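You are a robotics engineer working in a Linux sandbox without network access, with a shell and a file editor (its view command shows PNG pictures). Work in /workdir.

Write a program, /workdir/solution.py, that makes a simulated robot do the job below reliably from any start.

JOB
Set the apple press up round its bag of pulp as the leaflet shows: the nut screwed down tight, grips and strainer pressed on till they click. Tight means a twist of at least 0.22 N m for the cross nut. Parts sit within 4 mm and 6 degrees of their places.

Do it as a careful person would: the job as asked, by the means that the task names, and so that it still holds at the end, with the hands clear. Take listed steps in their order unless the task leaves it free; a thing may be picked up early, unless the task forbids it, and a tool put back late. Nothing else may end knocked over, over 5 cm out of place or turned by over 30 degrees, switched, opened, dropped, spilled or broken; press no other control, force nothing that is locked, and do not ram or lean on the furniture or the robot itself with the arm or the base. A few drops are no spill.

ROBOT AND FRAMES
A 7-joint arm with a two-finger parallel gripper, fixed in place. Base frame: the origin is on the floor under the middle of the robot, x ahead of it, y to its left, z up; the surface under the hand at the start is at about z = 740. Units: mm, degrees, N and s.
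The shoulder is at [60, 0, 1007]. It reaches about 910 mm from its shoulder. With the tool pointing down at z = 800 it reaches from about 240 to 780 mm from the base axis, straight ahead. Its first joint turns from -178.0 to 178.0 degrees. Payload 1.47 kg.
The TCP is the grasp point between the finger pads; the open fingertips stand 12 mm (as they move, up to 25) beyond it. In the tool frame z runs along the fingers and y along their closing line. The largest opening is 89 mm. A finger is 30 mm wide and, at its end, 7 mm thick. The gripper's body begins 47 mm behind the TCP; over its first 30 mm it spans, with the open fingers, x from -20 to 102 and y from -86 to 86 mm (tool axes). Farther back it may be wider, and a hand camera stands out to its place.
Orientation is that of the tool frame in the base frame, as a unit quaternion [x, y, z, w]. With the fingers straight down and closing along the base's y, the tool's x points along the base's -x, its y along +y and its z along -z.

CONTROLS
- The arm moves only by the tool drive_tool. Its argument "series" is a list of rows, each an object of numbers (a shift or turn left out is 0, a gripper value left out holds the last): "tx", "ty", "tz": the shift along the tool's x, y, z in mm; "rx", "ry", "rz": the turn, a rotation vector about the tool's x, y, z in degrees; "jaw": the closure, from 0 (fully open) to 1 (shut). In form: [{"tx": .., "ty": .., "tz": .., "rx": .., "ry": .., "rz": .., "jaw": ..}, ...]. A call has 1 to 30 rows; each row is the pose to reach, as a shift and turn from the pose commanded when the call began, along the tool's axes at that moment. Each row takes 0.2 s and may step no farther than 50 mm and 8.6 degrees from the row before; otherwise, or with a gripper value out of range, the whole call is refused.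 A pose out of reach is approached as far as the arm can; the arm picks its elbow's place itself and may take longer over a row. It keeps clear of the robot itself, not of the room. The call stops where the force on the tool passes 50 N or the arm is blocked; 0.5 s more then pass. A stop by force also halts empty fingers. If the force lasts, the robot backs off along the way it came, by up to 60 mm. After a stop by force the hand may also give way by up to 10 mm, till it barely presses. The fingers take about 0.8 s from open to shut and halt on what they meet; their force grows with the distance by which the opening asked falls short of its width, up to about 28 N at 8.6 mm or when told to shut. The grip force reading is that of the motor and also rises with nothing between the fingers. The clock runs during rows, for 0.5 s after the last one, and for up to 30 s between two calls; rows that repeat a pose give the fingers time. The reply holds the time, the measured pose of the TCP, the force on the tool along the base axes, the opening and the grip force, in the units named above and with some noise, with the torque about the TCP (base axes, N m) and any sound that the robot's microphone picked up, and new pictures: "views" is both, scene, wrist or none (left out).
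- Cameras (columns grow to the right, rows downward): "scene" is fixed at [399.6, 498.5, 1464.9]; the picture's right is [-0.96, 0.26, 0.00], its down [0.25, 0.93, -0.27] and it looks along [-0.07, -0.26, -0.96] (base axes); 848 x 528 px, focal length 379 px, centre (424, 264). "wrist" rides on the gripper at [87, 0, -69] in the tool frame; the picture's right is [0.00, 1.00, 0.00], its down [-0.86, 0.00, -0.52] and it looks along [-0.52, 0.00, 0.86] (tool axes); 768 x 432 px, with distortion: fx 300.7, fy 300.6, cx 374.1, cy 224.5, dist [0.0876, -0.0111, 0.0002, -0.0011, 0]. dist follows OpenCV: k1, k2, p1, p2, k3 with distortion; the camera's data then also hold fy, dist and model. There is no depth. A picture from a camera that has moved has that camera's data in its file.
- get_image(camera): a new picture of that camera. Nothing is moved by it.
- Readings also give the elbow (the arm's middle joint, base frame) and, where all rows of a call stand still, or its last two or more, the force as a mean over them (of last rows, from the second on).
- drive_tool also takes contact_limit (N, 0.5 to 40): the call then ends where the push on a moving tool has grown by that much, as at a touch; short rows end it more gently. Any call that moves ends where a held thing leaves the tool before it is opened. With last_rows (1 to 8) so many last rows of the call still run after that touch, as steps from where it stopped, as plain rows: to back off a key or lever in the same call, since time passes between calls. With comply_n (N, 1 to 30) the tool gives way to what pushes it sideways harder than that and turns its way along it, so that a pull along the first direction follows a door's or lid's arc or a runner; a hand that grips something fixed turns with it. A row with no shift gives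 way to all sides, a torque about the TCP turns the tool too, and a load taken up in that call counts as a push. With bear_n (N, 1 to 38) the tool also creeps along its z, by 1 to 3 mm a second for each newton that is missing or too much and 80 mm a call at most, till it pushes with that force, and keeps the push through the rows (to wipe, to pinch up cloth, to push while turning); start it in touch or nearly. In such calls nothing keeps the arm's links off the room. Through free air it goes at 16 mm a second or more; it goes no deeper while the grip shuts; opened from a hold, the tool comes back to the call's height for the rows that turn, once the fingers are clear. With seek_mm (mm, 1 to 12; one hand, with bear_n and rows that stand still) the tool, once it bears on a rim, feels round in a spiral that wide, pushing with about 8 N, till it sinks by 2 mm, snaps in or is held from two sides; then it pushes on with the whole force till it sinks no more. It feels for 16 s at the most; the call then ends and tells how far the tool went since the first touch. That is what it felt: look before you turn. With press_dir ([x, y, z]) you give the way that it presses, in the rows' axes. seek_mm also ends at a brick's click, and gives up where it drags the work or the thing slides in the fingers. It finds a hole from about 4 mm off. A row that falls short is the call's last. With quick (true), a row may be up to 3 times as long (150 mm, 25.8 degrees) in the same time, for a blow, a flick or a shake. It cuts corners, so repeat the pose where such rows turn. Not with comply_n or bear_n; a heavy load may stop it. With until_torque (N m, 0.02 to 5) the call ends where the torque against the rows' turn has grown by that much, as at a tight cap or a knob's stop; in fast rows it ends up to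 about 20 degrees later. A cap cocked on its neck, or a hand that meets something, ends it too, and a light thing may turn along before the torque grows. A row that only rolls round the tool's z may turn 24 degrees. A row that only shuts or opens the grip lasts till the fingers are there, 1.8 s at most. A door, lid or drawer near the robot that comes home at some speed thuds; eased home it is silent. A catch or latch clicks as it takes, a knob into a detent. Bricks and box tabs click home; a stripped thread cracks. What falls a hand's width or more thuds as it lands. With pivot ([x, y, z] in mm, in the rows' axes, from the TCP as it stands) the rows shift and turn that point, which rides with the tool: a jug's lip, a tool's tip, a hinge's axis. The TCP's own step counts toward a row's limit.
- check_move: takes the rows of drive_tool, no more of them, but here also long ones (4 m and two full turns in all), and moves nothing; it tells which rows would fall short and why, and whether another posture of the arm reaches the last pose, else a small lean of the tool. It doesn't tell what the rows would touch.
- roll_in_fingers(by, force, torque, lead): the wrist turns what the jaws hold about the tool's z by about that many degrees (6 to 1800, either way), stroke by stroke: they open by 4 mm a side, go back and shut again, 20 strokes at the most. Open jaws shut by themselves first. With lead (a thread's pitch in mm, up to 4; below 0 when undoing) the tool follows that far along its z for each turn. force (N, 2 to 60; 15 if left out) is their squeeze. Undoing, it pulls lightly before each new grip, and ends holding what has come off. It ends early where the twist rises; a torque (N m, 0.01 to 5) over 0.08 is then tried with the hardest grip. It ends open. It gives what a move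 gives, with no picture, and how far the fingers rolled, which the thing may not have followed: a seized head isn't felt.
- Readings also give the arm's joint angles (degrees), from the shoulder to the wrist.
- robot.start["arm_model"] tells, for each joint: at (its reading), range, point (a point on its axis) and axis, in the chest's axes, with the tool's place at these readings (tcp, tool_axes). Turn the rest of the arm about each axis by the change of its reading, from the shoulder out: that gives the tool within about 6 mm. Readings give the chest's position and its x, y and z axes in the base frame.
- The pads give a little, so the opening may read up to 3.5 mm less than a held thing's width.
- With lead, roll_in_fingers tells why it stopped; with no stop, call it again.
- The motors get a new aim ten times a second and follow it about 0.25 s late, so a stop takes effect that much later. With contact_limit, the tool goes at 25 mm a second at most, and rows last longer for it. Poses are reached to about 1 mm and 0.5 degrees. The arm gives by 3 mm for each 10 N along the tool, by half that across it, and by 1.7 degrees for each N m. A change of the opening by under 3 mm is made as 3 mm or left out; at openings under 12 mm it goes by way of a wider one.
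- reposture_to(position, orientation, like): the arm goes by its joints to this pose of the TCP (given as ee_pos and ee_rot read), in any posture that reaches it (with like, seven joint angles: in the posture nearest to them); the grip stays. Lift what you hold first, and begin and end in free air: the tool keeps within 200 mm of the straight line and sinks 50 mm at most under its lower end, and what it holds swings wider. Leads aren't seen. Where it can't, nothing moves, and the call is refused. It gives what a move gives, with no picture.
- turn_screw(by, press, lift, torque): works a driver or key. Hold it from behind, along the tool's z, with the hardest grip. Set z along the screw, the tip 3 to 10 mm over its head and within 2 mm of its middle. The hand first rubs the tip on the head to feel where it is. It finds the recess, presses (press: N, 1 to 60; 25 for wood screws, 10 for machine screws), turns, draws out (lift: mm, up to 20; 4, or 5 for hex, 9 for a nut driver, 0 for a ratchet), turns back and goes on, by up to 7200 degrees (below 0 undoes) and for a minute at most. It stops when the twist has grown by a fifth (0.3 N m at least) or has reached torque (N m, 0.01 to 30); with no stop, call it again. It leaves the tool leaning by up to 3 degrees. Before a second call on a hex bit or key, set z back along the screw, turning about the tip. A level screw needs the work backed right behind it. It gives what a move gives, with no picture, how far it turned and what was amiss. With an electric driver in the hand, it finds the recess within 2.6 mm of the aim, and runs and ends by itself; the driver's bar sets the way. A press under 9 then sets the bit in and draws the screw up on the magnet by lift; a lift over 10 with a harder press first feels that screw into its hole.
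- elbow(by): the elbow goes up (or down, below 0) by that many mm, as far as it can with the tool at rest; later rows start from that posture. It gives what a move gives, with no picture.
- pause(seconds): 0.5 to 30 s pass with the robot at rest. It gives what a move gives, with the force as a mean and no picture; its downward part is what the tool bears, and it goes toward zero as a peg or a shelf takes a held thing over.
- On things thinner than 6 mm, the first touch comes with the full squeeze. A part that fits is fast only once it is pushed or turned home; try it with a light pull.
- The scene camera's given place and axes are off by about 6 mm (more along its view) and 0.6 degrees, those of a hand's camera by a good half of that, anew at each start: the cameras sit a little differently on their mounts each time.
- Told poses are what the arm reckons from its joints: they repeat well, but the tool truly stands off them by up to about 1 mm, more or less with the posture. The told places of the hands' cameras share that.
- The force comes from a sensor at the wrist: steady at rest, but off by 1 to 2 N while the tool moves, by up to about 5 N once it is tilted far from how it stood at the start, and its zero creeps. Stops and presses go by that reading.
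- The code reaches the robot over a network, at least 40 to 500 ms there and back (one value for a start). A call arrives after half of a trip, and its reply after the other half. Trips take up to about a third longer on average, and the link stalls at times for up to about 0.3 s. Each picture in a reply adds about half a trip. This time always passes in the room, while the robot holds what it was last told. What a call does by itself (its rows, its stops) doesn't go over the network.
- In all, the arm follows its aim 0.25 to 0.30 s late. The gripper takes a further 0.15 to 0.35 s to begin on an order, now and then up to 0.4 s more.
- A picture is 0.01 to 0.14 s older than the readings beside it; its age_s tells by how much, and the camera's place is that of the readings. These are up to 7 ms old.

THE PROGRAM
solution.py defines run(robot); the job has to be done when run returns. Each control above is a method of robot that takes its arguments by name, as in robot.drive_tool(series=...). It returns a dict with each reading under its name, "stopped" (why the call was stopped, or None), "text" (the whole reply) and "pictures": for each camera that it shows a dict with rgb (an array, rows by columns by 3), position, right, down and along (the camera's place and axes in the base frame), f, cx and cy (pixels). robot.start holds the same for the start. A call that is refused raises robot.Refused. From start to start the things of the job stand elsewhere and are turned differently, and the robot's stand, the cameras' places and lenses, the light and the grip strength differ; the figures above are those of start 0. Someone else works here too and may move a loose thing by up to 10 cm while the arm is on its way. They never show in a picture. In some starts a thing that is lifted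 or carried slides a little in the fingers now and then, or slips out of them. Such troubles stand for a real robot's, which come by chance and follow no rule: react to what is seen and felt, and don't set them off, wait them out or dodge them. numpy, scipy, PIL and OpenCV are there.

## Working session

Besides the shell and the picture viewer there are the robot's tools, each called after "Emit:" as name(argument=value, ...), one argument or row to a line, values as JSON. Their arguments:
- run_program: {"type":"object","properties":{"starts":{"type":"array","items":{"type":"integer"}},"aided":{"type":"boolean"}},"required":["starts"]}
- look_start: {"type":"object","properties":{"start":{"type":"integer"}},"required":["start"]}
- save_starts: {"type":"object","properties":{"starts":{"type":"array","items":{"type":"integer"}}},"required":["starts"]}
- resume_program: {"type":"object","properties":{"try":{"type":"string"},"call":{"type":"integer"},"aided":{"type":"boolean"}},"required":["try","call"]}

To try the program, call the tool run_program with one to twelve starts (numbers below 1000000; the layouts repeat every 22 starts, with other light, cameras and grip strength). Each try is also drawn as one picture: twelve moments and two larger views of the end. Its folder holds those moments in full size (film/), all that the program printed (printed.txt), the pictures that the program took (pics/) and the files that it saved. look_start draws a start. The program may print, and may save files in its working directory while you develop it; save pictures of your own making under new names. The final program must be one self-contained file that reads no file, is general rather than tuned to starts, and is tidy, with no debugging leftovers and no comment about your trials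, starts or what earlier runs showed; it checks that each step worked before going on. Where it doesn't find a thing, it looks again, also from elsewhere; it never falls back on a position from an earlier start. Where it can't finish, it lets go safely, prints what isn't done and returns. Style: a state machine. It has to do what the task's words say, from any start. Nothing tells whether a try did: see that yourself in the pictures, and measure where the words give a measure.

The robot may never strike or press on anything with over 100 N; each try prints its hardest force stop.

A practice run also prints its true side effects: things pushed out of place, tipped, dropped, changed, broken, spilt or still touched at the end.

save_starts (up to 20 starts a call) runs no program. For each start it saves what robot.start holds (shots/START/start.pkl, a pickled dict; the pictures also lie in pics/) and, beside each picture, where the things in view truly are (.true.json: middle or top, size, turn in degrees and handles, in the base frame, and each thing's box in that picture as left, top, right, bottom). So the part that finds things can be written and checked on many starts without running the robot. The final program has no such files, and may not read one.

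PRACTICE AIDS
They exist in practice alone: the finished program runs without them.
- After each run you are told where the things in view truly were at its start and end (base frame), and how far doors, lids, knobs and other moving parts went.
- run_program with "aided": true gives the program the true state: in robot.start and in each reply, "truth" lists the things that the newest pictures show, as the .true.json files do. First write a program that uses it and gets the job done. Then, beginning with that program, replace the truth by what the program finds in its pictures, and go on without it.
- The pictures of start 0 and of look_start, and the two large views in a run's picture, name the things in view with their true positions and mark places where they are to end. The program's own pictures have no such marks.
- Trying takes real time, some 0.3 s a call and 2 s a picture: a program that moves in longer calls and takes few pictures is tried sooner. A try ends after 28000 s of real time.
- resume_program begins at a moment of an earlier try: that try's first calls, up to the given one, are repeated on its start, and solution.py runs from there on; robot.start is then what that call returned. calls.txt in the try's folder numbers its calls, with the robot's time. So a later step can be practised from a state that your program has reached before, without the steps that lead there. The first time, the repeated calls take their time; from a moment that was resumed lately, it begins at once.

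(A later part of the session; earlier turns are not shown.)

```bash
cd /workdir; cat src/e_arm.py src/f_planning.py
```

```text
# ---------------------------------------------------------------- the arm

def tool_down(heading, pitch=0.0):
    """The fingers down, the hand camera looking toward the heading; a pitch lifts the camera over them."""
    return turn(z=heading) @ turn(y=pitch + 180)


CAMERA_AT, CAMERA_VIEW = np.array([87.0, 0.0, -69.0]), np.array([-0.5175, 0.0, 0.8557])


def viewpoint(target, heading, pitch, distance):
    """The tool pose from which the hand camera looks at the target."""
    return shift(*target) @ tool_down(heading, pitch) @ shift(*-(CAMERA_AT + distance * CAMERA_VIEW))


class Kinematics:
    """The arm's joints, kept to the posture with the elbow up in the plane of the reach."""
    MOVING = [0, 1, 3, 4, 5, 6]
    MAST = np.array([-110.0, 160.0])

    def __init__(self, start):
        model, chest = start["arm_model"], shift(*start["chest position"])
        chest[:3, :3] = np.transpose(start["chest axes"])
        self.at, self.range = np.array(model["at"]), np.array(model["range"])
        self.points = apply(chest, model["point"])
        self.axes = unit(np.array(model["axis"]) @ chest[:3, :3].T)
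        tool = shift(*model["tcp"])
        tool[:3, :3] = Rotation.from_matrix(np.transpose(model["tool_axes"])).as_matrix()
        self.tool, self.shoulder = chest @ tool, self.points[1]
        self.crosses = [np.cross(np.eye(3), axis) for axis in self.axes]

    def forward(self, joints):
        """For rows of joint angles: the tool's poses and the joints' points and axes."""
        angles = np.radians(np.atleast_2d(joints) - self.at)
        R, p = np.tile(np.eye(3), (len(angles), 1, 1)), np.zeros((len(angles), 3))
        points, axes = [], []
        for angle, point, axis, K in zip(angles.T, self.points, self.axes, self.crosses):
            points.append(R @ point + p)
            axes.append(R @ axis)
            R = R @ (np.eye(3) + np.sin(angle)[:, None, None] * K + (1 - np.cos(angle))[:, None, None] * (K @ K))
            p = points[-1] - R @ point
        poses = np.tile(np.eye(4), (len(angles), 1, 1))
        poses[:, :3, :3], poses[:, :3, 3] = R, p
        return poses @ self.tool, np.stack(points, 1), np.stack(axes, 1)

    def solve(self, poses):
        """Joint angles for tool poses, and which of the poses the arm reaches with ease."""
        poses = np.reshape(poses, (-1, 4, 4))
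        wrists = poses[:, :3, 3] - 247 * poses[:, :3, 2] - self.shoulder
        joints = np.tile([0.0, 15.0, 0.0, 85.0, 0.0, 75.0, 0.0], (len(poses), 1))
        joints[:, 0] = bearing(wrists.T)
        joints[:, 6] = joints[:, 0] + 270 - bearing(poses[:, :3, 1].T)
        for _ in range(22):
            reached, points, axes = self.forward(joints)
            twist = Rotation.from_matrix(poses[:, :3, :3] @ reached[:, :3, :3].transpose(0, 2, 1)).as_rotvec()
            error = np.c_[poses[:, :3, 3] - reached[:, :3, 3], 300 * twist]
            slopes = np.concatenate([np.cross(axes, reached[:, None, :3, 3] - points), 300 * axes], 2)[:, self.MOVING]
            normal = slopes @ slopes.transpose(0, 2, 1) + 30 * np.eye(6)
            step = np.degrees(np.linalg.solve(normal, slopes @ error[:, :, None])[:, :, 0])
            joints[:, self.MOVING] += step / np.maximum(1, np.abs(step).max(1, keepdims=True) / 20)
            joints[:, 3] = np.maximum(joints[:, 3], 22)
        joints[:, [0, 4, 6]] = wrap(joints[:, [0, 4, 6]])
        inside = ((joints > self.range[:, 0] + 4) & (joints < self.range[:, 1] - 4)).all(1)
        inside &= length(points[:, [3, 5], :2] - self.MAST).min(1) > 130
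        return joints, inside & (length(error) < 0.5) & (joints[:, 3] > 26) & (joints[:, 5] > -40)

    def strain(self, joints):
        """A cost that grows toward the joints' ends, a stretched arm and a straight wrist."""
        room = np.minimum(joints - self.range[:, 0], self.range[:, 1] - joints).min(-1)
        return (np.clip(1 - room / 30, 0, 1) + np.clip((40 - joints[..., 3]) / 18, 0, 1)
                + np.clip((35 - joints[..., 5]) / 20, 0, 1.5) + np.abs(joints[..., 6]) / 400)

    def links(self, joints):
        """Balls that hold the arm from its elbow to its wrist: their centres and radii."""
        _, points, axes = self.forward(joints)
        elbow, wrist, last = points[0, 3], points[0, 5], points[0, 6]
        forearm = [wrist - axes[0, 4] * back for back in (0, 55, 110, 165, 220, 280)]
        return np.array([elbow, *forearm, last - 70 * axes[0, 6], (wrist + last) / 2]), \
            np.array([85, 62, 58, 55, 55, 60, 70, 42, 50])


class Arm:
    """Drives the tool to poses of the base frame and keeps the latest readings."""
    ROW_KEYS = ("tx", "ty", "tz", "rx", "ry", "rz")

    def __init__(self, robot):
        self.robot, self.kinematics, self.camera = robot, Kinematics(robot.start), Camera()
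        self.heard = ""
        self.note(robot.start)
        self.aim = self.pose
        self.camera_at = inverse(self.pose) @ Picture(robot.start["pictures"]["wrist"], self.camera).told

    def note(self, reply):
        self.stopped = reply.get("stopped")
        self.heard += str(reply.get("heard", ""))
        self.pose = shift(*reply["ee_pos"])
        self.pose[:3, :3] = Rotation.from_quat(reply["ee_rot"]).as_matrix()
        self.joints = np.array(reply["joint angles"], float)
        self.force, self.torque = np.array(reply["wrist_force"]), np.array(reply["torque"])
        self.opening = reply["width"]

    def drive(self, poses, opening=None, **options):
        """Goes through the poses, one a row.  True if it got to the last."""
        for first in range(0, len(poses), 30):
            part = poses[first:first + 30]
            rows = [dict(zip(self.ROW_KEYS, map(float, as_vector(inverse(self.aim) @ pose)))) for pose in part]
            if opening is not None:
                rows[0]["jaw"] = float(np.clip(1 - opening / MAX_OPENING, 0, 1))
            self.note(self.robot.drive_tool(series=rows, **options))
            if self.stopped:
                self.aim = self.pose
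                return False
            self.aim = part[-1]
        return True

    def line(self, goal, step=30.0, start=None):
        """Rows from the commanded pose, or another start, straight to the goal."""
        start = self.aim if start is None else start
        change = as_vector(inverse(start) @ goal)
        count = int(np.ceil(max(length(change[:3]) / step, length(change[3:]) / 6, 1)))
        return [blend(start, goal, k / count) for k in range(1, count + 1)]

    def move(self, goal, step=30.0, **options):
        return self.drive(self.line(goal, step), **options)

    def settle(self, goal, within=0.4):
        """A move in free air that is repeated till the measured pose is at the goal."""
        self.drive(self.line(goal, 15) + [goal])
        for _ in range(2):
            miss = as_vector(inverse(goal) @ self.pose)
            if self.stopped or length(miss[:3]) < within and length(miss[3:]) < within:
                break
            self.aim = blend(self.aim, self.pose, 0.8)
            self.drive(self.line(goal) + [goal])

    def bear(self, poses, force, **options):
        """Goes through the poses while pressing straight down with a force."""
        if len(poses):
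            self.drive(poses, bear_n=force, press_dir=(-self.aim[2, :3]).tolist(), **options)
            self.aim = self.pose

    def set_opening(self, opening):
        self.drive([self.aim], opening)

    def rest(self, seconds=0.5):
        self.note(self.robot.pause(seconds=seconds))

    def reposture(self, goal, joints):
        """Goes to a pose by the joints.  False if the robot finds no way."""
        try:
            self.note(self.robot.reposture_to(position=goal[:3, 3].tolist(), like=[float(j) for j in joints],
                                              orientation=Rotation.from_matrix(goal[:3, :3]).as_quat().tolist()))
        except self.robot.Refused:
            return False
        self.aim = self.pose
        return True

    def swing(self, goal):
        """Goes to a pose high over the bench, in legs, and ends with the elbow up."""
        (first, last), _ = self.kinematics.solve([self.aim, goal])
        first[6] = self.joints[6] + wrap(first[6] - self.joints[6])
        legs = np.linspace(first, last, 2 + int(abs(last[0] - first[0]) / 75))
        for begin, end in zip(legs, legs[1:]):
            way = list(self.kinematics.forward(np.linspace(begin, end, 2 + int(np.abs(end - begin).sum() / 7)))[0])
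            if not self.reposture(way[-1], end):
                if self.move(way[0]) and self.drive(way):
                    self.reposture(way[-1], end)
            if self.stopped:
                raise Trouble("the arm was stopped on its way")

    def ascent(self, pose, height, is_clear):
        """Poses that rise from a pose to a height, drawn in or out where the reach asks for it and the way is clear."""
        inward = (self.kinematics.shoulder - pose[:3, 3]) * [1, 1, 0]
        rise = max(height - pose[2, 3], 0)
        rises, pulls = np.r_[np.linspace(0, rise, 2 + int(rise / 45)), rise], np.arange(-240, 401, 20)
        grid = np.array([[shift(*unit(inward) * pull + UP * z) @ pose for pull in pulls] for z in rises])
        joints, reached = self.kinematics.solve(grid)
        cost = np.abs(pulls) + 1e4 * ~reached.reshape(len(rises), -1)
        cost += 1e3 * (joints[:, 3].reshape(cost.shape) < np.minimum(26 + rises / 12, 45)[:, None])
        cost[-1] += 1e3 * (joints[-len(pulls):, 1] < -26)
        way = [pose]
        for poses, order in zip(grid[1:], np.argsort(cost[1:])):
            way.append(next(poses[k] for k in order if pulls[k] == 0
                            or all(is_clear(blend(way[-1], poses[k], share)) for share in (1, 0.7, 0.4))))
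        return way

    def follow(self, poses, opening=None):
        """Goes through poses in free air."""
        rows, last = [], self.aim
        for pose in poses:
            if np.abs(pose - last).max() > 0.01:
                rows += self.line(pose, 48, start=last)
            last = pose
        if not self.drive(rows + [last], opening):
            raise Trouble("the arm was stopped on its way")

    def travel(self, goal, height, is_clear, opening=None):
        """Goes up to a height, over and down to the goal."""
        if self.aim[2, 3] < height - 10:
            self.follow(self.ascent(self.aim, height, is_clear))
        way = self.ascent(goal, height, is_clear)[::-1]
        self.swing(way[0])
        self.follow(way, opening)

    def look(self):
        picture = Picture(self.robot.get_image(camera="wrist")["pictures"]["wrist"], self.camera)
        self.pose = picture.told @ inverse(self.camera_at)
        picture.fingers = [(finger_shape(self.opening), self.pose)]
        return picture


# ---------------------------------------------------------------- choosing a grasp

def all_round(z, width):
    return [((0, 0, z), turn(z=a)[:3, 0], width, 0.0) for a in range(0, 180, 15)]


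X, Y = np.eye(3)[:2]
SLATS = [((77.5, 0, 97), X, 13.0, 0.0)] + [
    (apply(turn(z=16.3 * k), (79.6, 0, 97)), turn(z=16.3 * k)[:3, 0], 8.8, 0.5 * abs(k)) for k in (-3, -2, 2, 3)]
# Where the pads may take a part: a point, the closing line, the width there and a cost.
HANDLES = {
    "green half": SLATS, "red half": SLATS,
    "pin": all_round(96, 18.8),
    "half plate": [((CRIB, y, 27), X, 22.0, abs(y) / 50) for y in range(-24, 25, 8)],
    "block": [((x, 0, 16), Y, 22.0, abs(x) / 25) for x in range(-40, 41, 10)]
    + [((x, 0, 12), axis, width, 3.0) for x in (-45, 0, 45) for axis, width in ((Y, 22.0), (UP, 24.0))],
    "thrust plate": all_round(20, 33.6),
    "nut": [((0, 0, 16), Y, 30.0, 0.0), ((0, 0, 12), UP, 24.0, 0.0)]
    + [((x, 0, z), X, 9.6, 0.0) for x in (-PEG_X, PEG_X) for z in (32, 35)],
    "grip": all_round(27, 24.0) + [((0, 0, 22), UP, 44.0, 1.0)],
    "dish": [((x, 0, 35), X, 3.0, 0.3) for x in (-48.5, 48.5)]
    + [((x, y, 35), Y, 3.0, 0.5) for x in (-24, 24) for y in (-26.5, 26.5)]
    + [((x, 0, 34), Y, 56.0, 0.0) for x in (-28, 28)],
    "strainer": all_round(31, 27.6),
}
BITES = {4: 0.6, 8: 0.15, 12: 0.0}
SIDEWAYS = {-8: 0.3, 0: 0.0, 8: 0.3}
STEEPEST, TIGHTEST, FAR = 58.0, 1.0, 16.0
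FIT, SHIFT, TIP = "fit it", "shift it on the bench", "tip it upright"


class Grasps:
    """All the ways to hold one kind of part, as poses of the tool in the part's frame."""

    def __init__(self, kind):
        rows = []
        for point, across, width, cost in HANDLES[kind]:
            first = unit(np.cross(np.cross(across, UP if abs(across[2]) < 0.5 else Y), across))
            for y, angle in itertools.product((across, -across), range(0, 360, 10)):
                frame = shift(*point)
                frame[:3, :3] = np.c_[np.cross(y, first), y, first] @ turn(y=angle)[:3, :3]
                rows += [(frame @ shift(-side, 0, bite - fingertip(width)), width, cost + BITES[bite] + SIDEWAYS[side])
                         for bite in BITES for side in SIDEWAYS]
        self.shape, self.fits = SHAPES[kind], {}
        self.tools, self.widths, self.costs = (np.array(column) for column in zip(*rows))
        self.tips = np.array([fingertip(width) for width in self.widths])

    def suit(self, purpose):
        """Which grasps suit a purpose: the nut is tipped by a peg, shifted by its hub and fitted along its axis."""
        if self.shape is not SHAPES["nut"]:
            return np.ones(len(self.tools), bool)
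        along_axis = (self.tools[:, 2, 2] < -0.999) & (length(self.tools[:, :2, 3]) < 1)
        return {TIP: self.widths < 12, SHIFT: self.widths > 12, FIT: along_axis}[purpose]

    def level(self, pose):
        """Which grasps close level and lean no more than they may, with the part at this pose."""
        upward = pose[2, :3] @ self.tools[:, :3, :3]
        return (np.abs(upward[:, 1]) < 0.22) & (-upward[:, 2] > np.cos(np.radians(STEEPEST)))

    def above(self, pose, floor):
        """Which grasps keep the hand above the floor, with the part at this pose."""
        upward, heights = pose[2, :3] @ self.tools[:, :3, :3], (pose @ self.tools)[:, 2, 3]
        tips = self.tips * upward[:, 2] - 15 * np.abs(upward[:, 0]) - (self.widths / 2 + 16) * np.abs(upward[:, 1])
        return heights + np.minimum(tips, (upward @ HAND.corners.T).min(1) - 4) > floor + 2

    def fit(self, k):
        """Whether the hand touches the part with its pads alone."""
        if k not in self.fits:
            self.fits[k] = all(gap((shape, self.tools[k]), (self.shape, np.eye(4))) > 1.0
                               for shape in (finger_shape(self.widths[k] + 5), HAND))
        return self.fits[k]


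def gap(one, other):
    """A lower bound of the distance between two things, each (shape, pose), up to FAR."""
    least = FAR
    for (shape, pose), (body, place) in ((one, other), (other, one)):
        between = inverse(place) @ pose
        middle = apply(between, shape.middle)
        if length(middle - np.clip(middle, body.low, body.high)) > shape.radius + FAR:
            return FAR
        points = apply(between, shape.points)
        points = points[((points > body.low - FAR) & (points < body.high + FAR)).all(1)]
        if len(points):
            least = min(least, body.distance(points).min())
    return least


class Move:
    """What is to be done with a part: where the tool picks it and how the tool then holds it (both in the
    part's frame), its width there, the opening to come with, and the poses on its way, the last one its goal."""

    def __init__(self, part, purpose, pick, tool, width, opening, route):
        self.part, self.purpose, self.pick, self.tool = part, purpose, pick, tool
        self.width, self.opening, self.route, self.origin = width, opening, route, part.pose


class Planner:
    """Chooses grasps that the arm reaches and that keep the hand clear of everything."""
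    RISES = (20, 55, 100, 160, 230)

    def __init__(self, site, kinematics):
        self.site, self.kinematics, self.grasps = site, kinematics, {}

    def grasps_of(self, kind):
        if kind not in self.grasps:
            self.grasps[kind] = Grasps(kind)
        return self.grasps[kind]

    def postures(self, tools):
        """The joint angles for tool poses, and a cost for each that is infinite out of reach."""
        keys = np.round(np.c_[tools[:, :3, 3] / 14, tools[:, :3, 1:3].reshape(-1, 6) * 12]).astype(int)
        _, first, which = np.unique(keys, axis=0, return_index=True, return_inverse=True)
        joints, reached = self.kinematics.solve(tools[first])
        lifts = np.clip(BENCH_Z + SPINDLE_Z + 70 - tools[first, 2, 3], 50, 110)
        lifted, liftable = self.kinematics.solve([shift(z=lift) @ tool for lift, tool in zip(lifts, tools[first])])
        strain = np.maximum(self.kinematics.strain(joints), self.kinematics.strain(lifted))
        strain[~reached | ~liftable | (np.abs(lifted - joints).max(1) > 60)] = np.inf
        lean = np.degrees(np.arccos(np.clip(-tools[:, 2, 2], -1, 1)))
        slant = np.degrees(np.arccos(np.clip(-tools[:, 2, :3] @ CAMERA_VIEW, -1, 1)))
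        return joints[which.ravel()], strain[which.ravel()] + 0.5 * (lean / 45) ** 2 + 0.3 * (slant / 50) ** 2

    def clearance(self, tools, opening, joints, but=()):
        """How near the hand and arm come to anything at these tool poses and above the first and last of them."""
        things, least = self.site.things(*but) + self.site.bounds, FAR
        centres, radii = self.kinematics.links(joints)
        ends = [tools[0]] + [tools[-1]] * bool(np.abs(tools[-1] - tools[0])[:2].max() > 0.1)
        for tool in [*tools[::-1], *(shift(z=rise) @ end for rise in self.RISES for end in ends)]:
            balls = centres + tool[:3, 3] - tools[-1][:3, 3]
            for shape, pose in things:
                least = min(least, gap((finger_shape(opening), tool), (shape, pose)), gap((HAND, tool), (shape, pose)) - 1.5)
                if shape.radius > 100 and shape is not self.site.bounds[-1][0]:
                    least = min(least, (shape.distance(apply(inverse(pose), balls)) - radii).min())
                if least < TIGHTEST:
                    return least
        return least

    def crowding(self, tools, opening, joints, but=()):
        """A cost that grows as the clearance shrinks."""
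        clear = self.clearance(tools, opening, joints, but)
        return np.inf if clear < TIGHTEST else 5 / clear - 5 / FAR

    def tilted(self, part, angle):
        """The part's pose with its far side raised by an angle, as fingers that reach out so will leave it."""
        outward = unit((part.centre - self.kinematics.shoulder) * [1, 1, 0])
        pose = about(part.centre, turn(*angle * np.cross(outward, UP))) @ part.pose
        return shift(z=apply(part.pose, part.shape.corners)[:, 2].min() - apply(pose, part.shape.corners)[:, 2].min()) @ pose

    def choose(self, parts, purpose, routes, shun, tilt=0.0):
        """The best move of one of the parts along one of the routes, or None.  Shunned grasps cost more."""
        grasps, floor = self.grasps_of(parts[0].kind), self.site.bench_z
        origins, goals = [self.tilted(part, tilt) for part in parts], [route[-1] for route in routes]
        pickable = [grasps.suit(purpose) & grasps.level(part.pose) & grasps.above(origin, floor)
                    for part, origin in zip(parts, origins)]
        placeable = [grasps.level(goal) & grasps.above(goal, floor) & np.any(pickable, 0) for goal in goals]
        if not np.any(placeable):
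            return None
        pick_joints, pick_costs = self.posture_table(origins, grasps, pickable & np.any(placeable, 0))
        place_joints, place_costs = self.posture_table(goals, grasps, np.array(placeable))
        costs = pick_costs[:, None] + place_costs[None] + grasps.costs
        for tool in shun:
            costs += 0.8 * (np.einsum("nij,ij->n", grasps.tools[:, :3, :3], tool[:3, :3]) > 2.9)
        known, best, lowest = {}, None, np.inf
        for p, r, k in zip(*np.unravel_index(np.argsort(costs, axis=None), costs.shape)):
            cost, part, tool, width = costs[p, r, k], parts[p], grasps.tools[k], grasps.widths[k]
            if cost >= lowest - 0.1 or len(known) > (400 if best else 2500):
                break
            if not grasps.fit(k):
                continue
            grasp, opening = origins[p] @ tool, width + 14 + tilt / 3
            ends = [([pose @ tool for pose in routes[r]], width + 8, place_joints[r, k]), ([grasp], opening, pick_joints[p, k])]
            keys = [(np.round(np.array(tools)[[0, -1], :3] * [30, 30, 30, 1]).astype(int).tobytes(), wide) for tools, wide, _ in ends]
            for key, end in zip(keys, ends):
                if key not in known and cost + sum(known.get(key, 0) for key in keys) < lowest:
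                    known[key] = self.crowding(*end, [part])
            cost += sum(known.get(key, np.inf) for key in keys)
            if cost < lowest and all(gap((finger_shape(opening), shift(z=z) @ grasp), part) > 1 for z in (0, 6, 14, 28)):
                best, lowest = Move(part, purpose, inverse(part.pose) @ grasp, tool, width, opening, routes[r]), cost
                best.cost = cost
        return best

    def posture_table(self, poses, grasps, usable):
        """Joint angles and costs for each pose of a part and each grasp; infinite costs for those not usable."""
        which, ks = np.nonzero(usable)
        joints, costs = np.zeros((*usable.shape, 7)), np.full(usable.shape, np.inf)
        joints[which, ks], costs[which, ks] = self.postures(np.array(poses)[which] @ grasps.tools[ks])
        return joints, costs

    def pressing(self, point):
        """The best tool pose that has the shut fingertips on a point from above."""
        tools = np.array([shift(*point) @ tool_down(heading, pitch) @ shift(z=-fingertip(0))
                          for heading in range(0, 360, 15) for pitch in (0, -8, 8)])
        joints, costs = self.postures(tools)
        costs += 20 * (1 + tools[:, 2, 2])
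        for k in np.flatnonzero(np.isfinite(costs)):
            costs[k] += self.crowding([shift(z=8) @ tools[k]], 0, joints[k])
        if np.isinf(costs.min()):
            raise Trouble("the fingers can't get at it")
        return tools[costs.argmin()]

    def view_of(self, part):
        """A tool pose over the press from which the hand camera sees a part there."""
        way = bearing(part.centre - self.kinematics.shoulder)
        views = np.array([viewpoint(part.centre, way + side, 25, max(BENCH_Z + 480 - part.centre[2], 200))
                          for side in range(90, 271, 30)])
        return views[self.postures(views)[1].argmin()]

    def next_move(self, parts, routes, shun):
        """A move that gains something, else one that takes a part, as it lies, to where there is such a move."""
        move = self.gaining_move(parts, routes, shun)
        for tilt, part in itertools.product((0, 16, 22, 28), parts):
            move = move or self.shifting(part, resting(part.shape, -part.pose[2, :3]), shun,
                                         lambda: self.gaining_move([part], routes, ()), tilt)
        return move

    def gaining_move(self, parts, routes, shun):
        """The move that fits one of the parts, else one that turns a part toward upright, else None."""
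        move = self.choose(parts, FIT, routes, shun)
        for part in parts:
            if move is None and part.pose[2, 2] < 0.8:
                move = self.tipping(part, shun) or self.shifting(part, self.better_rest(part), shun, lambda: True)
        return move

    def shifting(self, part, rest, shun, useful, tilt=0.0):
        """A move to a free spot of the bench, where the part, in this resting pose, has to pass a test."""
        here = part.pose
        routes = [[shift(*spot + UP * z) @ turn(z=yaw) @ rest for z in (25, 0)]
                  for spot in self.free_spots(part) for yaw in range(0, 360, 30)]
        for _ in range(12):
            move = self.choose([part], SHIFT, routes, shun, tilt)
            if move is None:
                break
            part.pose = move.route[-1]
            passed, part.pose = useful(), here
            if passed:
                return move
            routes = [route for route in routes if np.abs(route[-1] - move.route[-1])[:3, :3].max() > 0.1]
        return None

    def tipping(self, nut, shun):
        """The move that rolls a nut from its side over the rim of its hub; None for any other part."""
        if nut.kind != "nut" or abs(nut.pose[2, 2]) > 0.7:
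            return None
        bore = nut.pose[:3, 2]
        axis, angle = unit(np.cross(bore, UP)), angle_between(bore, UP)
        rim = nut.pose[:3, 3] - HUB_RADIUS * np.cross(axis, bore)
        return self.choose([nut], TIP, [[shift(z=0.6 * share) @ about(rim, turn(*axis * angle * share)) @ nut.pose
                                         for share in np.linspace(0, 1, 7)[1:]]], shun)

    def better_rest(self, part):
        """The next resting pose on the shortest way of regrasps that stands a part upright."""
        grasps = self.grasps_of(part.kind)
        rests = sorted(RESTS[part.kind], key=lambda rest: -rest[2, 2])
        usable = [grasps.level(rest) & grasps.above(rest, 0.0) & grasps.suit(SHIFT) for rest in rests]
        here, order = grasps.level(part.pose) & grasps.above(part.pose, self.site.bench_z), [0]
        for k in order:
            if any(map(grasps.fit, np.flatnonzero(here & usable[k]))):
                return rests[k]
            order += [j for j in range(len(rests))
                      if j not in order and any(map(grasps.fit, np.flatnonzero(usable[j] & usable[k])))]
        return rests[0]

    def free_spots(self, part, count=3):
        """Points of the bench with room round them, handy for the arm."""
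        site = self.site
        grid = np.dstack(np.meshgrid(*[np.arange(a + 60, b - 59, 20) for a, b in zip(site.low, site.high)]))
        spots = apply(site.press.pose, level(grid.reshape(-1, 2), 0))
        room = np.minimum(grid - site.low, site.high - grid).min(-1).ravel() + 30
        for (shape, pose), z in itertools.product(site.things(part), (8, 66)):
            room = np.minimum(room, shape.distance(apply(inverse(pose), spots + z * UP)))
        room -= part.shape.radius
        reach = length((spots - self.kinematics.shoulder)[:, :2])
        cost = np.maximum(70 - room, 0) + 0.3 * np.abs(reach - 450) + 0.03 * length(spots - part.centre) + 1e4 * (room < 12)
        chosen = []
        while len(chosen) < count and cost.min() < 1e4:
            chosen.append(spots[cost.argmin()])
            cost[length(spots - chosen[-1]) < 90] = np.inf
        return chosen
```

```bash
cd /workdir; cat src/g_steps.py; cat dev/dbg.py dev/x.py build.sh lg
```

```text
# ---------------------------------------------------------------- the leaflet's steps

class Step:
    """A part's place in the press's frame, the ways to it as shifts from that place, and the turns that it may
    have there.  Its bearers, each a thing's number in the assembly and a point of it, are what it has to meet.
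    A part that has to be fastened stands proud of its place till it is."""

    def __init__(self, kind, place, ways, bearers, turns=(0,), proud=0.0):
        self.kind, self.place, self.ways, self.bearers, self.turns, self.proud = kind, place, ways, bearers, turns, proud

    def frame(self, assembly):
        """The press's frame, moved as the bearers are off their seats."""
        if self.kind == "grip":
            return assembly[NUT].pose
        press = assembly[PRESS].pose
        meant = np.array([point for _, point in self.bearers], float)
        found = np.array([apply(inverse(press) @ assembly[k].pose @ inverse(assembly[k].seat), point) for k, point in self.bearers])
        yaw = wrap(bearing(found[-1] - found[0]) - bearing(meant[-1] - meant[0])) * (length((meant[-1] - meant[0])[:2]) > 10)
        return press @ shift(*found.mean(0)) @ turn(z=yaw) @ shift(*-meant.mean(0))

    def routes(self, frame):
        return [[frame @ shift(*offset) @ self.place @ turn(z=angle) for offset in [*way, (0, 0, self.proud)]]
                for way in self.ways for angle in self.turns]

    def seats(self, frame):
        """The poses that a part may have in its place, or nearly in it."""
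        turns = range(0, 180, 10) if self.kind == "nut" else (0,)
        return [frame @ shift(z=z) @ self.place @ turn(z=angle) for z in (0, 5, 11) for angle in turns]

    def seat_of(self, part, frame):
        """The place, with that of its turns that is nearest to the part's."""
        yaw = bearing((inverse(frame @ self.place) @ part.pose)[:2, 0])
        return self.place @ turn(z=yaw if self.turns is ANY_TURN else min(self.turns, key=lambda angle: abs(wrap(yaw - angle))))

    def has(self, part, frame, fastened):
        """Whether a part is in its place.  One that is fastened there can only be off by the error of the measure."""
        over, within = (0.0, 5.0) if fastened else (self.proud, 3.5)
        offset, middle = inverse(frame @ self.seat_of(part, frame)) @ part.pose, part.shape.middle
        miss = apply(offset, middle) - middle
        if self.kind == "block" and offset[2, 3] + CRIB * abs(offset[2, 0]) + 11 * abs(offset[2, 1]) > 2.4:
            return False
        return length(miss - UP * np.clip(miss[2], 0, over)) < within and length(as_vector(offset)[3:]) < 5


def from_above(height):
    return [[(0, 0, height)]]


def block_step(layer, side):
    """A block lies in the notches of the two battens or blocks under it."""
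    frame, under = turn(z=90 * layer) @ shift(0, CRIB * side, 178 + 16 * layer), HALF_PLATES + 2 * layer
    return Step("block", frame, from_above(18), [(under + k, apply(frame, (x, 0, 0))) for k, x in enumerate((CRIB, -CRIB))], END_FOR_END)


ANY_TURN, END_FOR_END = range(0, 360, 15), (0, 180)
PRESS, SPINDLE, BASKET, HALF_PLATES, NUT = 0, 1, 2, 6, 15
THRUST_Z, NUT_Z = 234.0, 260.0
ON_TRAY, ON_SPINDLE = [(PRESS, TRAY_Z * UP)], [(SPINDLE, SPINDLE_Z * UP)]
LEAFLET = [
    *[Step(kind, shift(z=TRAY_Z) @ turn(z=90 - 90 * side), [[(6 * side, 0, 92), (6 * side, 0, 3.5), (0, 0, 3.5)]], ON_TRAY)
      for kind, side in (("green half", 1), ("red half", -1))],
    *[Step("pin", shift(0, PIN_Y * side, 77.5), from_above(89),
           [(k, (0, PIN_Y * side, BAG_Z)) for k in (PRESS, BASKET, BASKET + 1)], ANY_TURN) for side in (1, -1)],
    *[Step("half plate", shift(z=BAG_Z) @ turn(z=90 - 90 * side), [[(10 * side, 0, 33), (0, 0, 33)]],
           [(SPINDLE, BAG_Z * UP), (BASKET + (side < 0), (72 * side, 0, BAG_Z))]) for side in (1, -1)],
    *[block_step(layer, side) for layer in range(3) for side in (1, -1)],
    Step("thrust plate", shift(z=THRUST_Z), from_above(SPINDLE_Z - THRUST_Z + 10), ON_SPINDLE, ANY_TURN),
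    Step("nut", shift(z=NUT_Z), from_above(SPINDLE_Z - NUT_Z + 10), ON_SPINDLE, ANY_TURN, 11.5),
    *[Step("grip", shift(PEG_X * side, 0, 19.2), from_above(30), [(NUT, None)], ANY_TURN, 1.3) for side in (1, -1)],
    Step("dish", shift(DISH_X), [[(x, y, 9), (0, 0, 9)] for x, y in ((-58, 0), (-14, 62), (-14, -62))], ON_TRAY, END_FOR_END),
    Step("strainer", shift(OUTLET_X, 0, 58), from_above(26), ON_TRAY, ANY_TURN, 1.0),
]


# ================= dev only
import pickle, os, time
def _fmt(v):
    if isinstance(v,(float,np.floating)): return '%.2f'%v
    if isinstance(v,np.ndarray): return '['+' '.join('%.1f'%x if np.abs(v).max()>1.001 else '%.2f'%x for x in v.ravel())+']'
    return str(v)
LOG=[];SHOTS=[];CALLS=[0]
def _out(s):
    with open('log.txt','a') as f: f.write(s+'\n')
def _log(self,*v): _out('   '+' '.join(_fmt(x) for x in v))
Job.log=_log
class Counting:
    def __init__(s,robot): s._r=robot;s.start=robot.start;s.Refused=robot.Refused;s.clock=0
    def __getattr__(s,name):
        if name.startswith('_'): raise AttributeError(name)
        f=getattr(s._r,name)
        def g(**k):
            CALLS[0]+=1
            try: r=f(**k)
            except s.Refused as e: _out(f'      REFUSED {name} {e}');raise
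            s.clock=r.get('clock',s.clock)
            t=r['text']
            for key in r:
                if key not in KNOWN and not key.startswith('stopped') and r[key]: _out(f'      {name}.{key}: {str(r[key])[:300]}')
            if r.get('stopped') and 'contact_limit' not in k: _out(f'      STOP {name}: '+r['stopped'])
            return r
        return g
KNOWN={'the tool went since the first touch',"joints allow a turn about the tool's z of",'mean force','stopped','text','taken','truth','pictures','clock','ee_pos','ee_rot','wrist_force','torque','width','grasp_force','joint angles','elbow','chest position','chest axes'}
def _state(job):
    ids={id(v):k for k,v in SHAPES.items()}
    d={k:v for k,v in job.__dict__.items() if k not in('robot','arm','planner','steps','survey')}
    return dict(d=d,left=len(job.steps),camera=job.arm.camera,aim=job.arm.aim,calls=CALLS[0])
class _P(pickle.Pickler):
    def persistent_id(s,o):
        if isinstance(o,Shape):
            for k,v in SHAPES.items():
                if v is o: return k
            if o is FEET: return 'feet'
        if isinstance(o,type) and o.__name__ in globals() and o.__module__==__name__: return 'class:'+o.__name__
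class _Dummy:
    survey=plan=carry=None
class _U(pickle.Unpickler):
    def find_class(s,m,n): return _Dummy if m=='__main__' else super().find_class(m,n)
    def persistent_load(s,k): return globals()[k[6:]] if k.startswith('class:') else FEET if k=='feet' else SHAPES[k]
def _dump(o,name):
    with open(name,'wb') as f: _P(f,2).dump(o)
def _load(name): return _U(open(name,'rb')).load()
def _wrap_state(name):
    f=getattr(Job,name)
    def g(self):
        _out(f'{name} #{CALLS[0]} t{self.robot.clock:.0f} w{time.time()-T0:.0f}')
        if name in SAVE_AT and self.site:
            _dump(_state(self),f'st{CALLS[0]}.pkl')
            if STOP(self,name): return None
        try: return f(self)
        except Trouble as e: _out(f'   TROUBLE {e}');raise
    setattr(Job,name,g)
_look=Arm.look
def _look2(self):
    p=_look(self);j=JOB[0]
    if j.site:
        _dump(dict(told=p.told,mount=p.camera.mount,tool=self.pose,opening=self.opening,focal=p.focal,centre=p.centre,lens=p.lens,
               rgb=cv2.imencode('.png',p.rgb.astype(np.uint8))[1],site=j.site,held=j.held,hold=j.hold,move=j.move,drift=j.drift),f'look{CALLS[0]}.pkl')
    _out(f'      look {CALLS[0]}')
    return p
Arm.look=_look2
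JOB=[None];T0=time.time();SAVE_AT=('plan','spin','lower','press_home','finish','carry','start_thread','recover')
STOP=lambda job,name:False
RESUME=None;EXTRA=None
def run(robot):
    if 'wrist' not in robot.start.get('pictures',{}): robot.start['pictures']=robot.get_image(camera='wrist')['pictures']
    job=JOB[0]=Job(Counting(robot))
    for n in STATES:
        if hasattr(Job,n): _wrap_state(n)
    if RESUME:
        s=_load(RESUME[0]);s['d'].pop('survey',0);job.__dict__.update(s['d']);job.steps=list(LEAFLET[len(LEAFLET)-s['left']:]);job.arm.camera=s['camera'];job.arm.aim=s['aim'];CALLS[0]=s['calls']
        if not hasattr(job.site,'spindle'): job.site.spindle=Thing('spindle',job.site.press.pose)
        job.planner=Planner(job.site,job.arm.kinematics);job.survey=getattr(job,RESUME[1])
    job.run()
    if EXTRA: EXTRA(job)
STATES='survey plan search approach grasp tip lift carry line_up lower release inspect recover finish start_thread spin tighten press_home give_up check_all'.split()
RESUME=('/workdir/runs/018_start0/st199.pkl','probe')
def probe(self):
    arm,route=self.arm,self.move.route
    P=self.site.press.pose;R=P[:2,:2].T
    base=self.tool_for(route[-1])
    def tr():
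        for t in self.robot.get_image(camera='wrist').get('truth',[]):
            if any(k in t['name'] for k in('half p','press b')) and length(np.array(t['centre'][:2])-P[:2,3])<150: print('   ',t['name'],apply(inverse(P),t['centre']).round(1),t['yaw'],t['tilt'])
    def dev(g): return as_vector(inverse(g)@arm.pose).round(1)
    tr()
    for x,y in((0,0),(1.3,0),(0,-1.3),(-2,2)):
        g=shift(*P[:3,:2]@(x,y))@base
        arm.settle(shift(z=30)@g);a=dev(shift(z=30)@g)
        arm.move(shift(z=18)@g,3,contact_limit=4);b=dev(shift(z=18)@g)
        arm.move(shift(z=10)@g,1.2,contact_limit=3);c=dev(shift(z=10)@g)
        arm.drive([arm.aim]*2);e=dev(shift(z=10)@g)
        print(a,b,c,e)
    for x,y in((0,0),(1.5,1.5),(-1.5,-1.5)):
        g=shift(*P[:3,:2]@(x,y))@base
        arm.move(shift(z=12)@arm.aim,3);arm.settle(shift(z=14)@g)
        arm.move(shift(z=-5)@g,1.2,contact_limit=3)
        print('touch',x,y,'h %.1f'%(arm.pose[2,3]-g[2,3]),(R@(arm.pose-base)[:2,3]).round(1),arm.force)
        for _ in range(2):
            t=self.robot.clock
            arm.bear([arm.aim]*2,6,seek_mm=3)
            print(' seek h %.1f'%(arm.pose[2,3]-g[2,3]),(R@(arm.pose-base)[:2,3]).round(1),arm.force,arm.torque,arm.stopped,'%.0fs'%(self.robot.clock-t))
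            if arm.pose[2,3]-g[2,3]<2.5: break
        tr()
Job.probe=probe
#!/bin/sh
cd /workdir; cat src/[a-z]_*.py "$@" > solution.py; python3 -m py_compile solution.py && wc -l solution.py
#!/bin/sh
# lg RUN FROM TO : log lines between two call numbers
awk -v a=$2 -v b=$3 '/^[a-z_]+ #/{n=substr($2,2)+0; if(n>=a&&n<=b) printf "\n%s %s:", $1, $2; next} n>=a&&n<=b{sub(/^ +/,""); gsub(/; the commanded.*/,""); printf " | %s", $0}' runs/$1/log.txt | grep -v ':$' | cut -c1-${4:-700}
```

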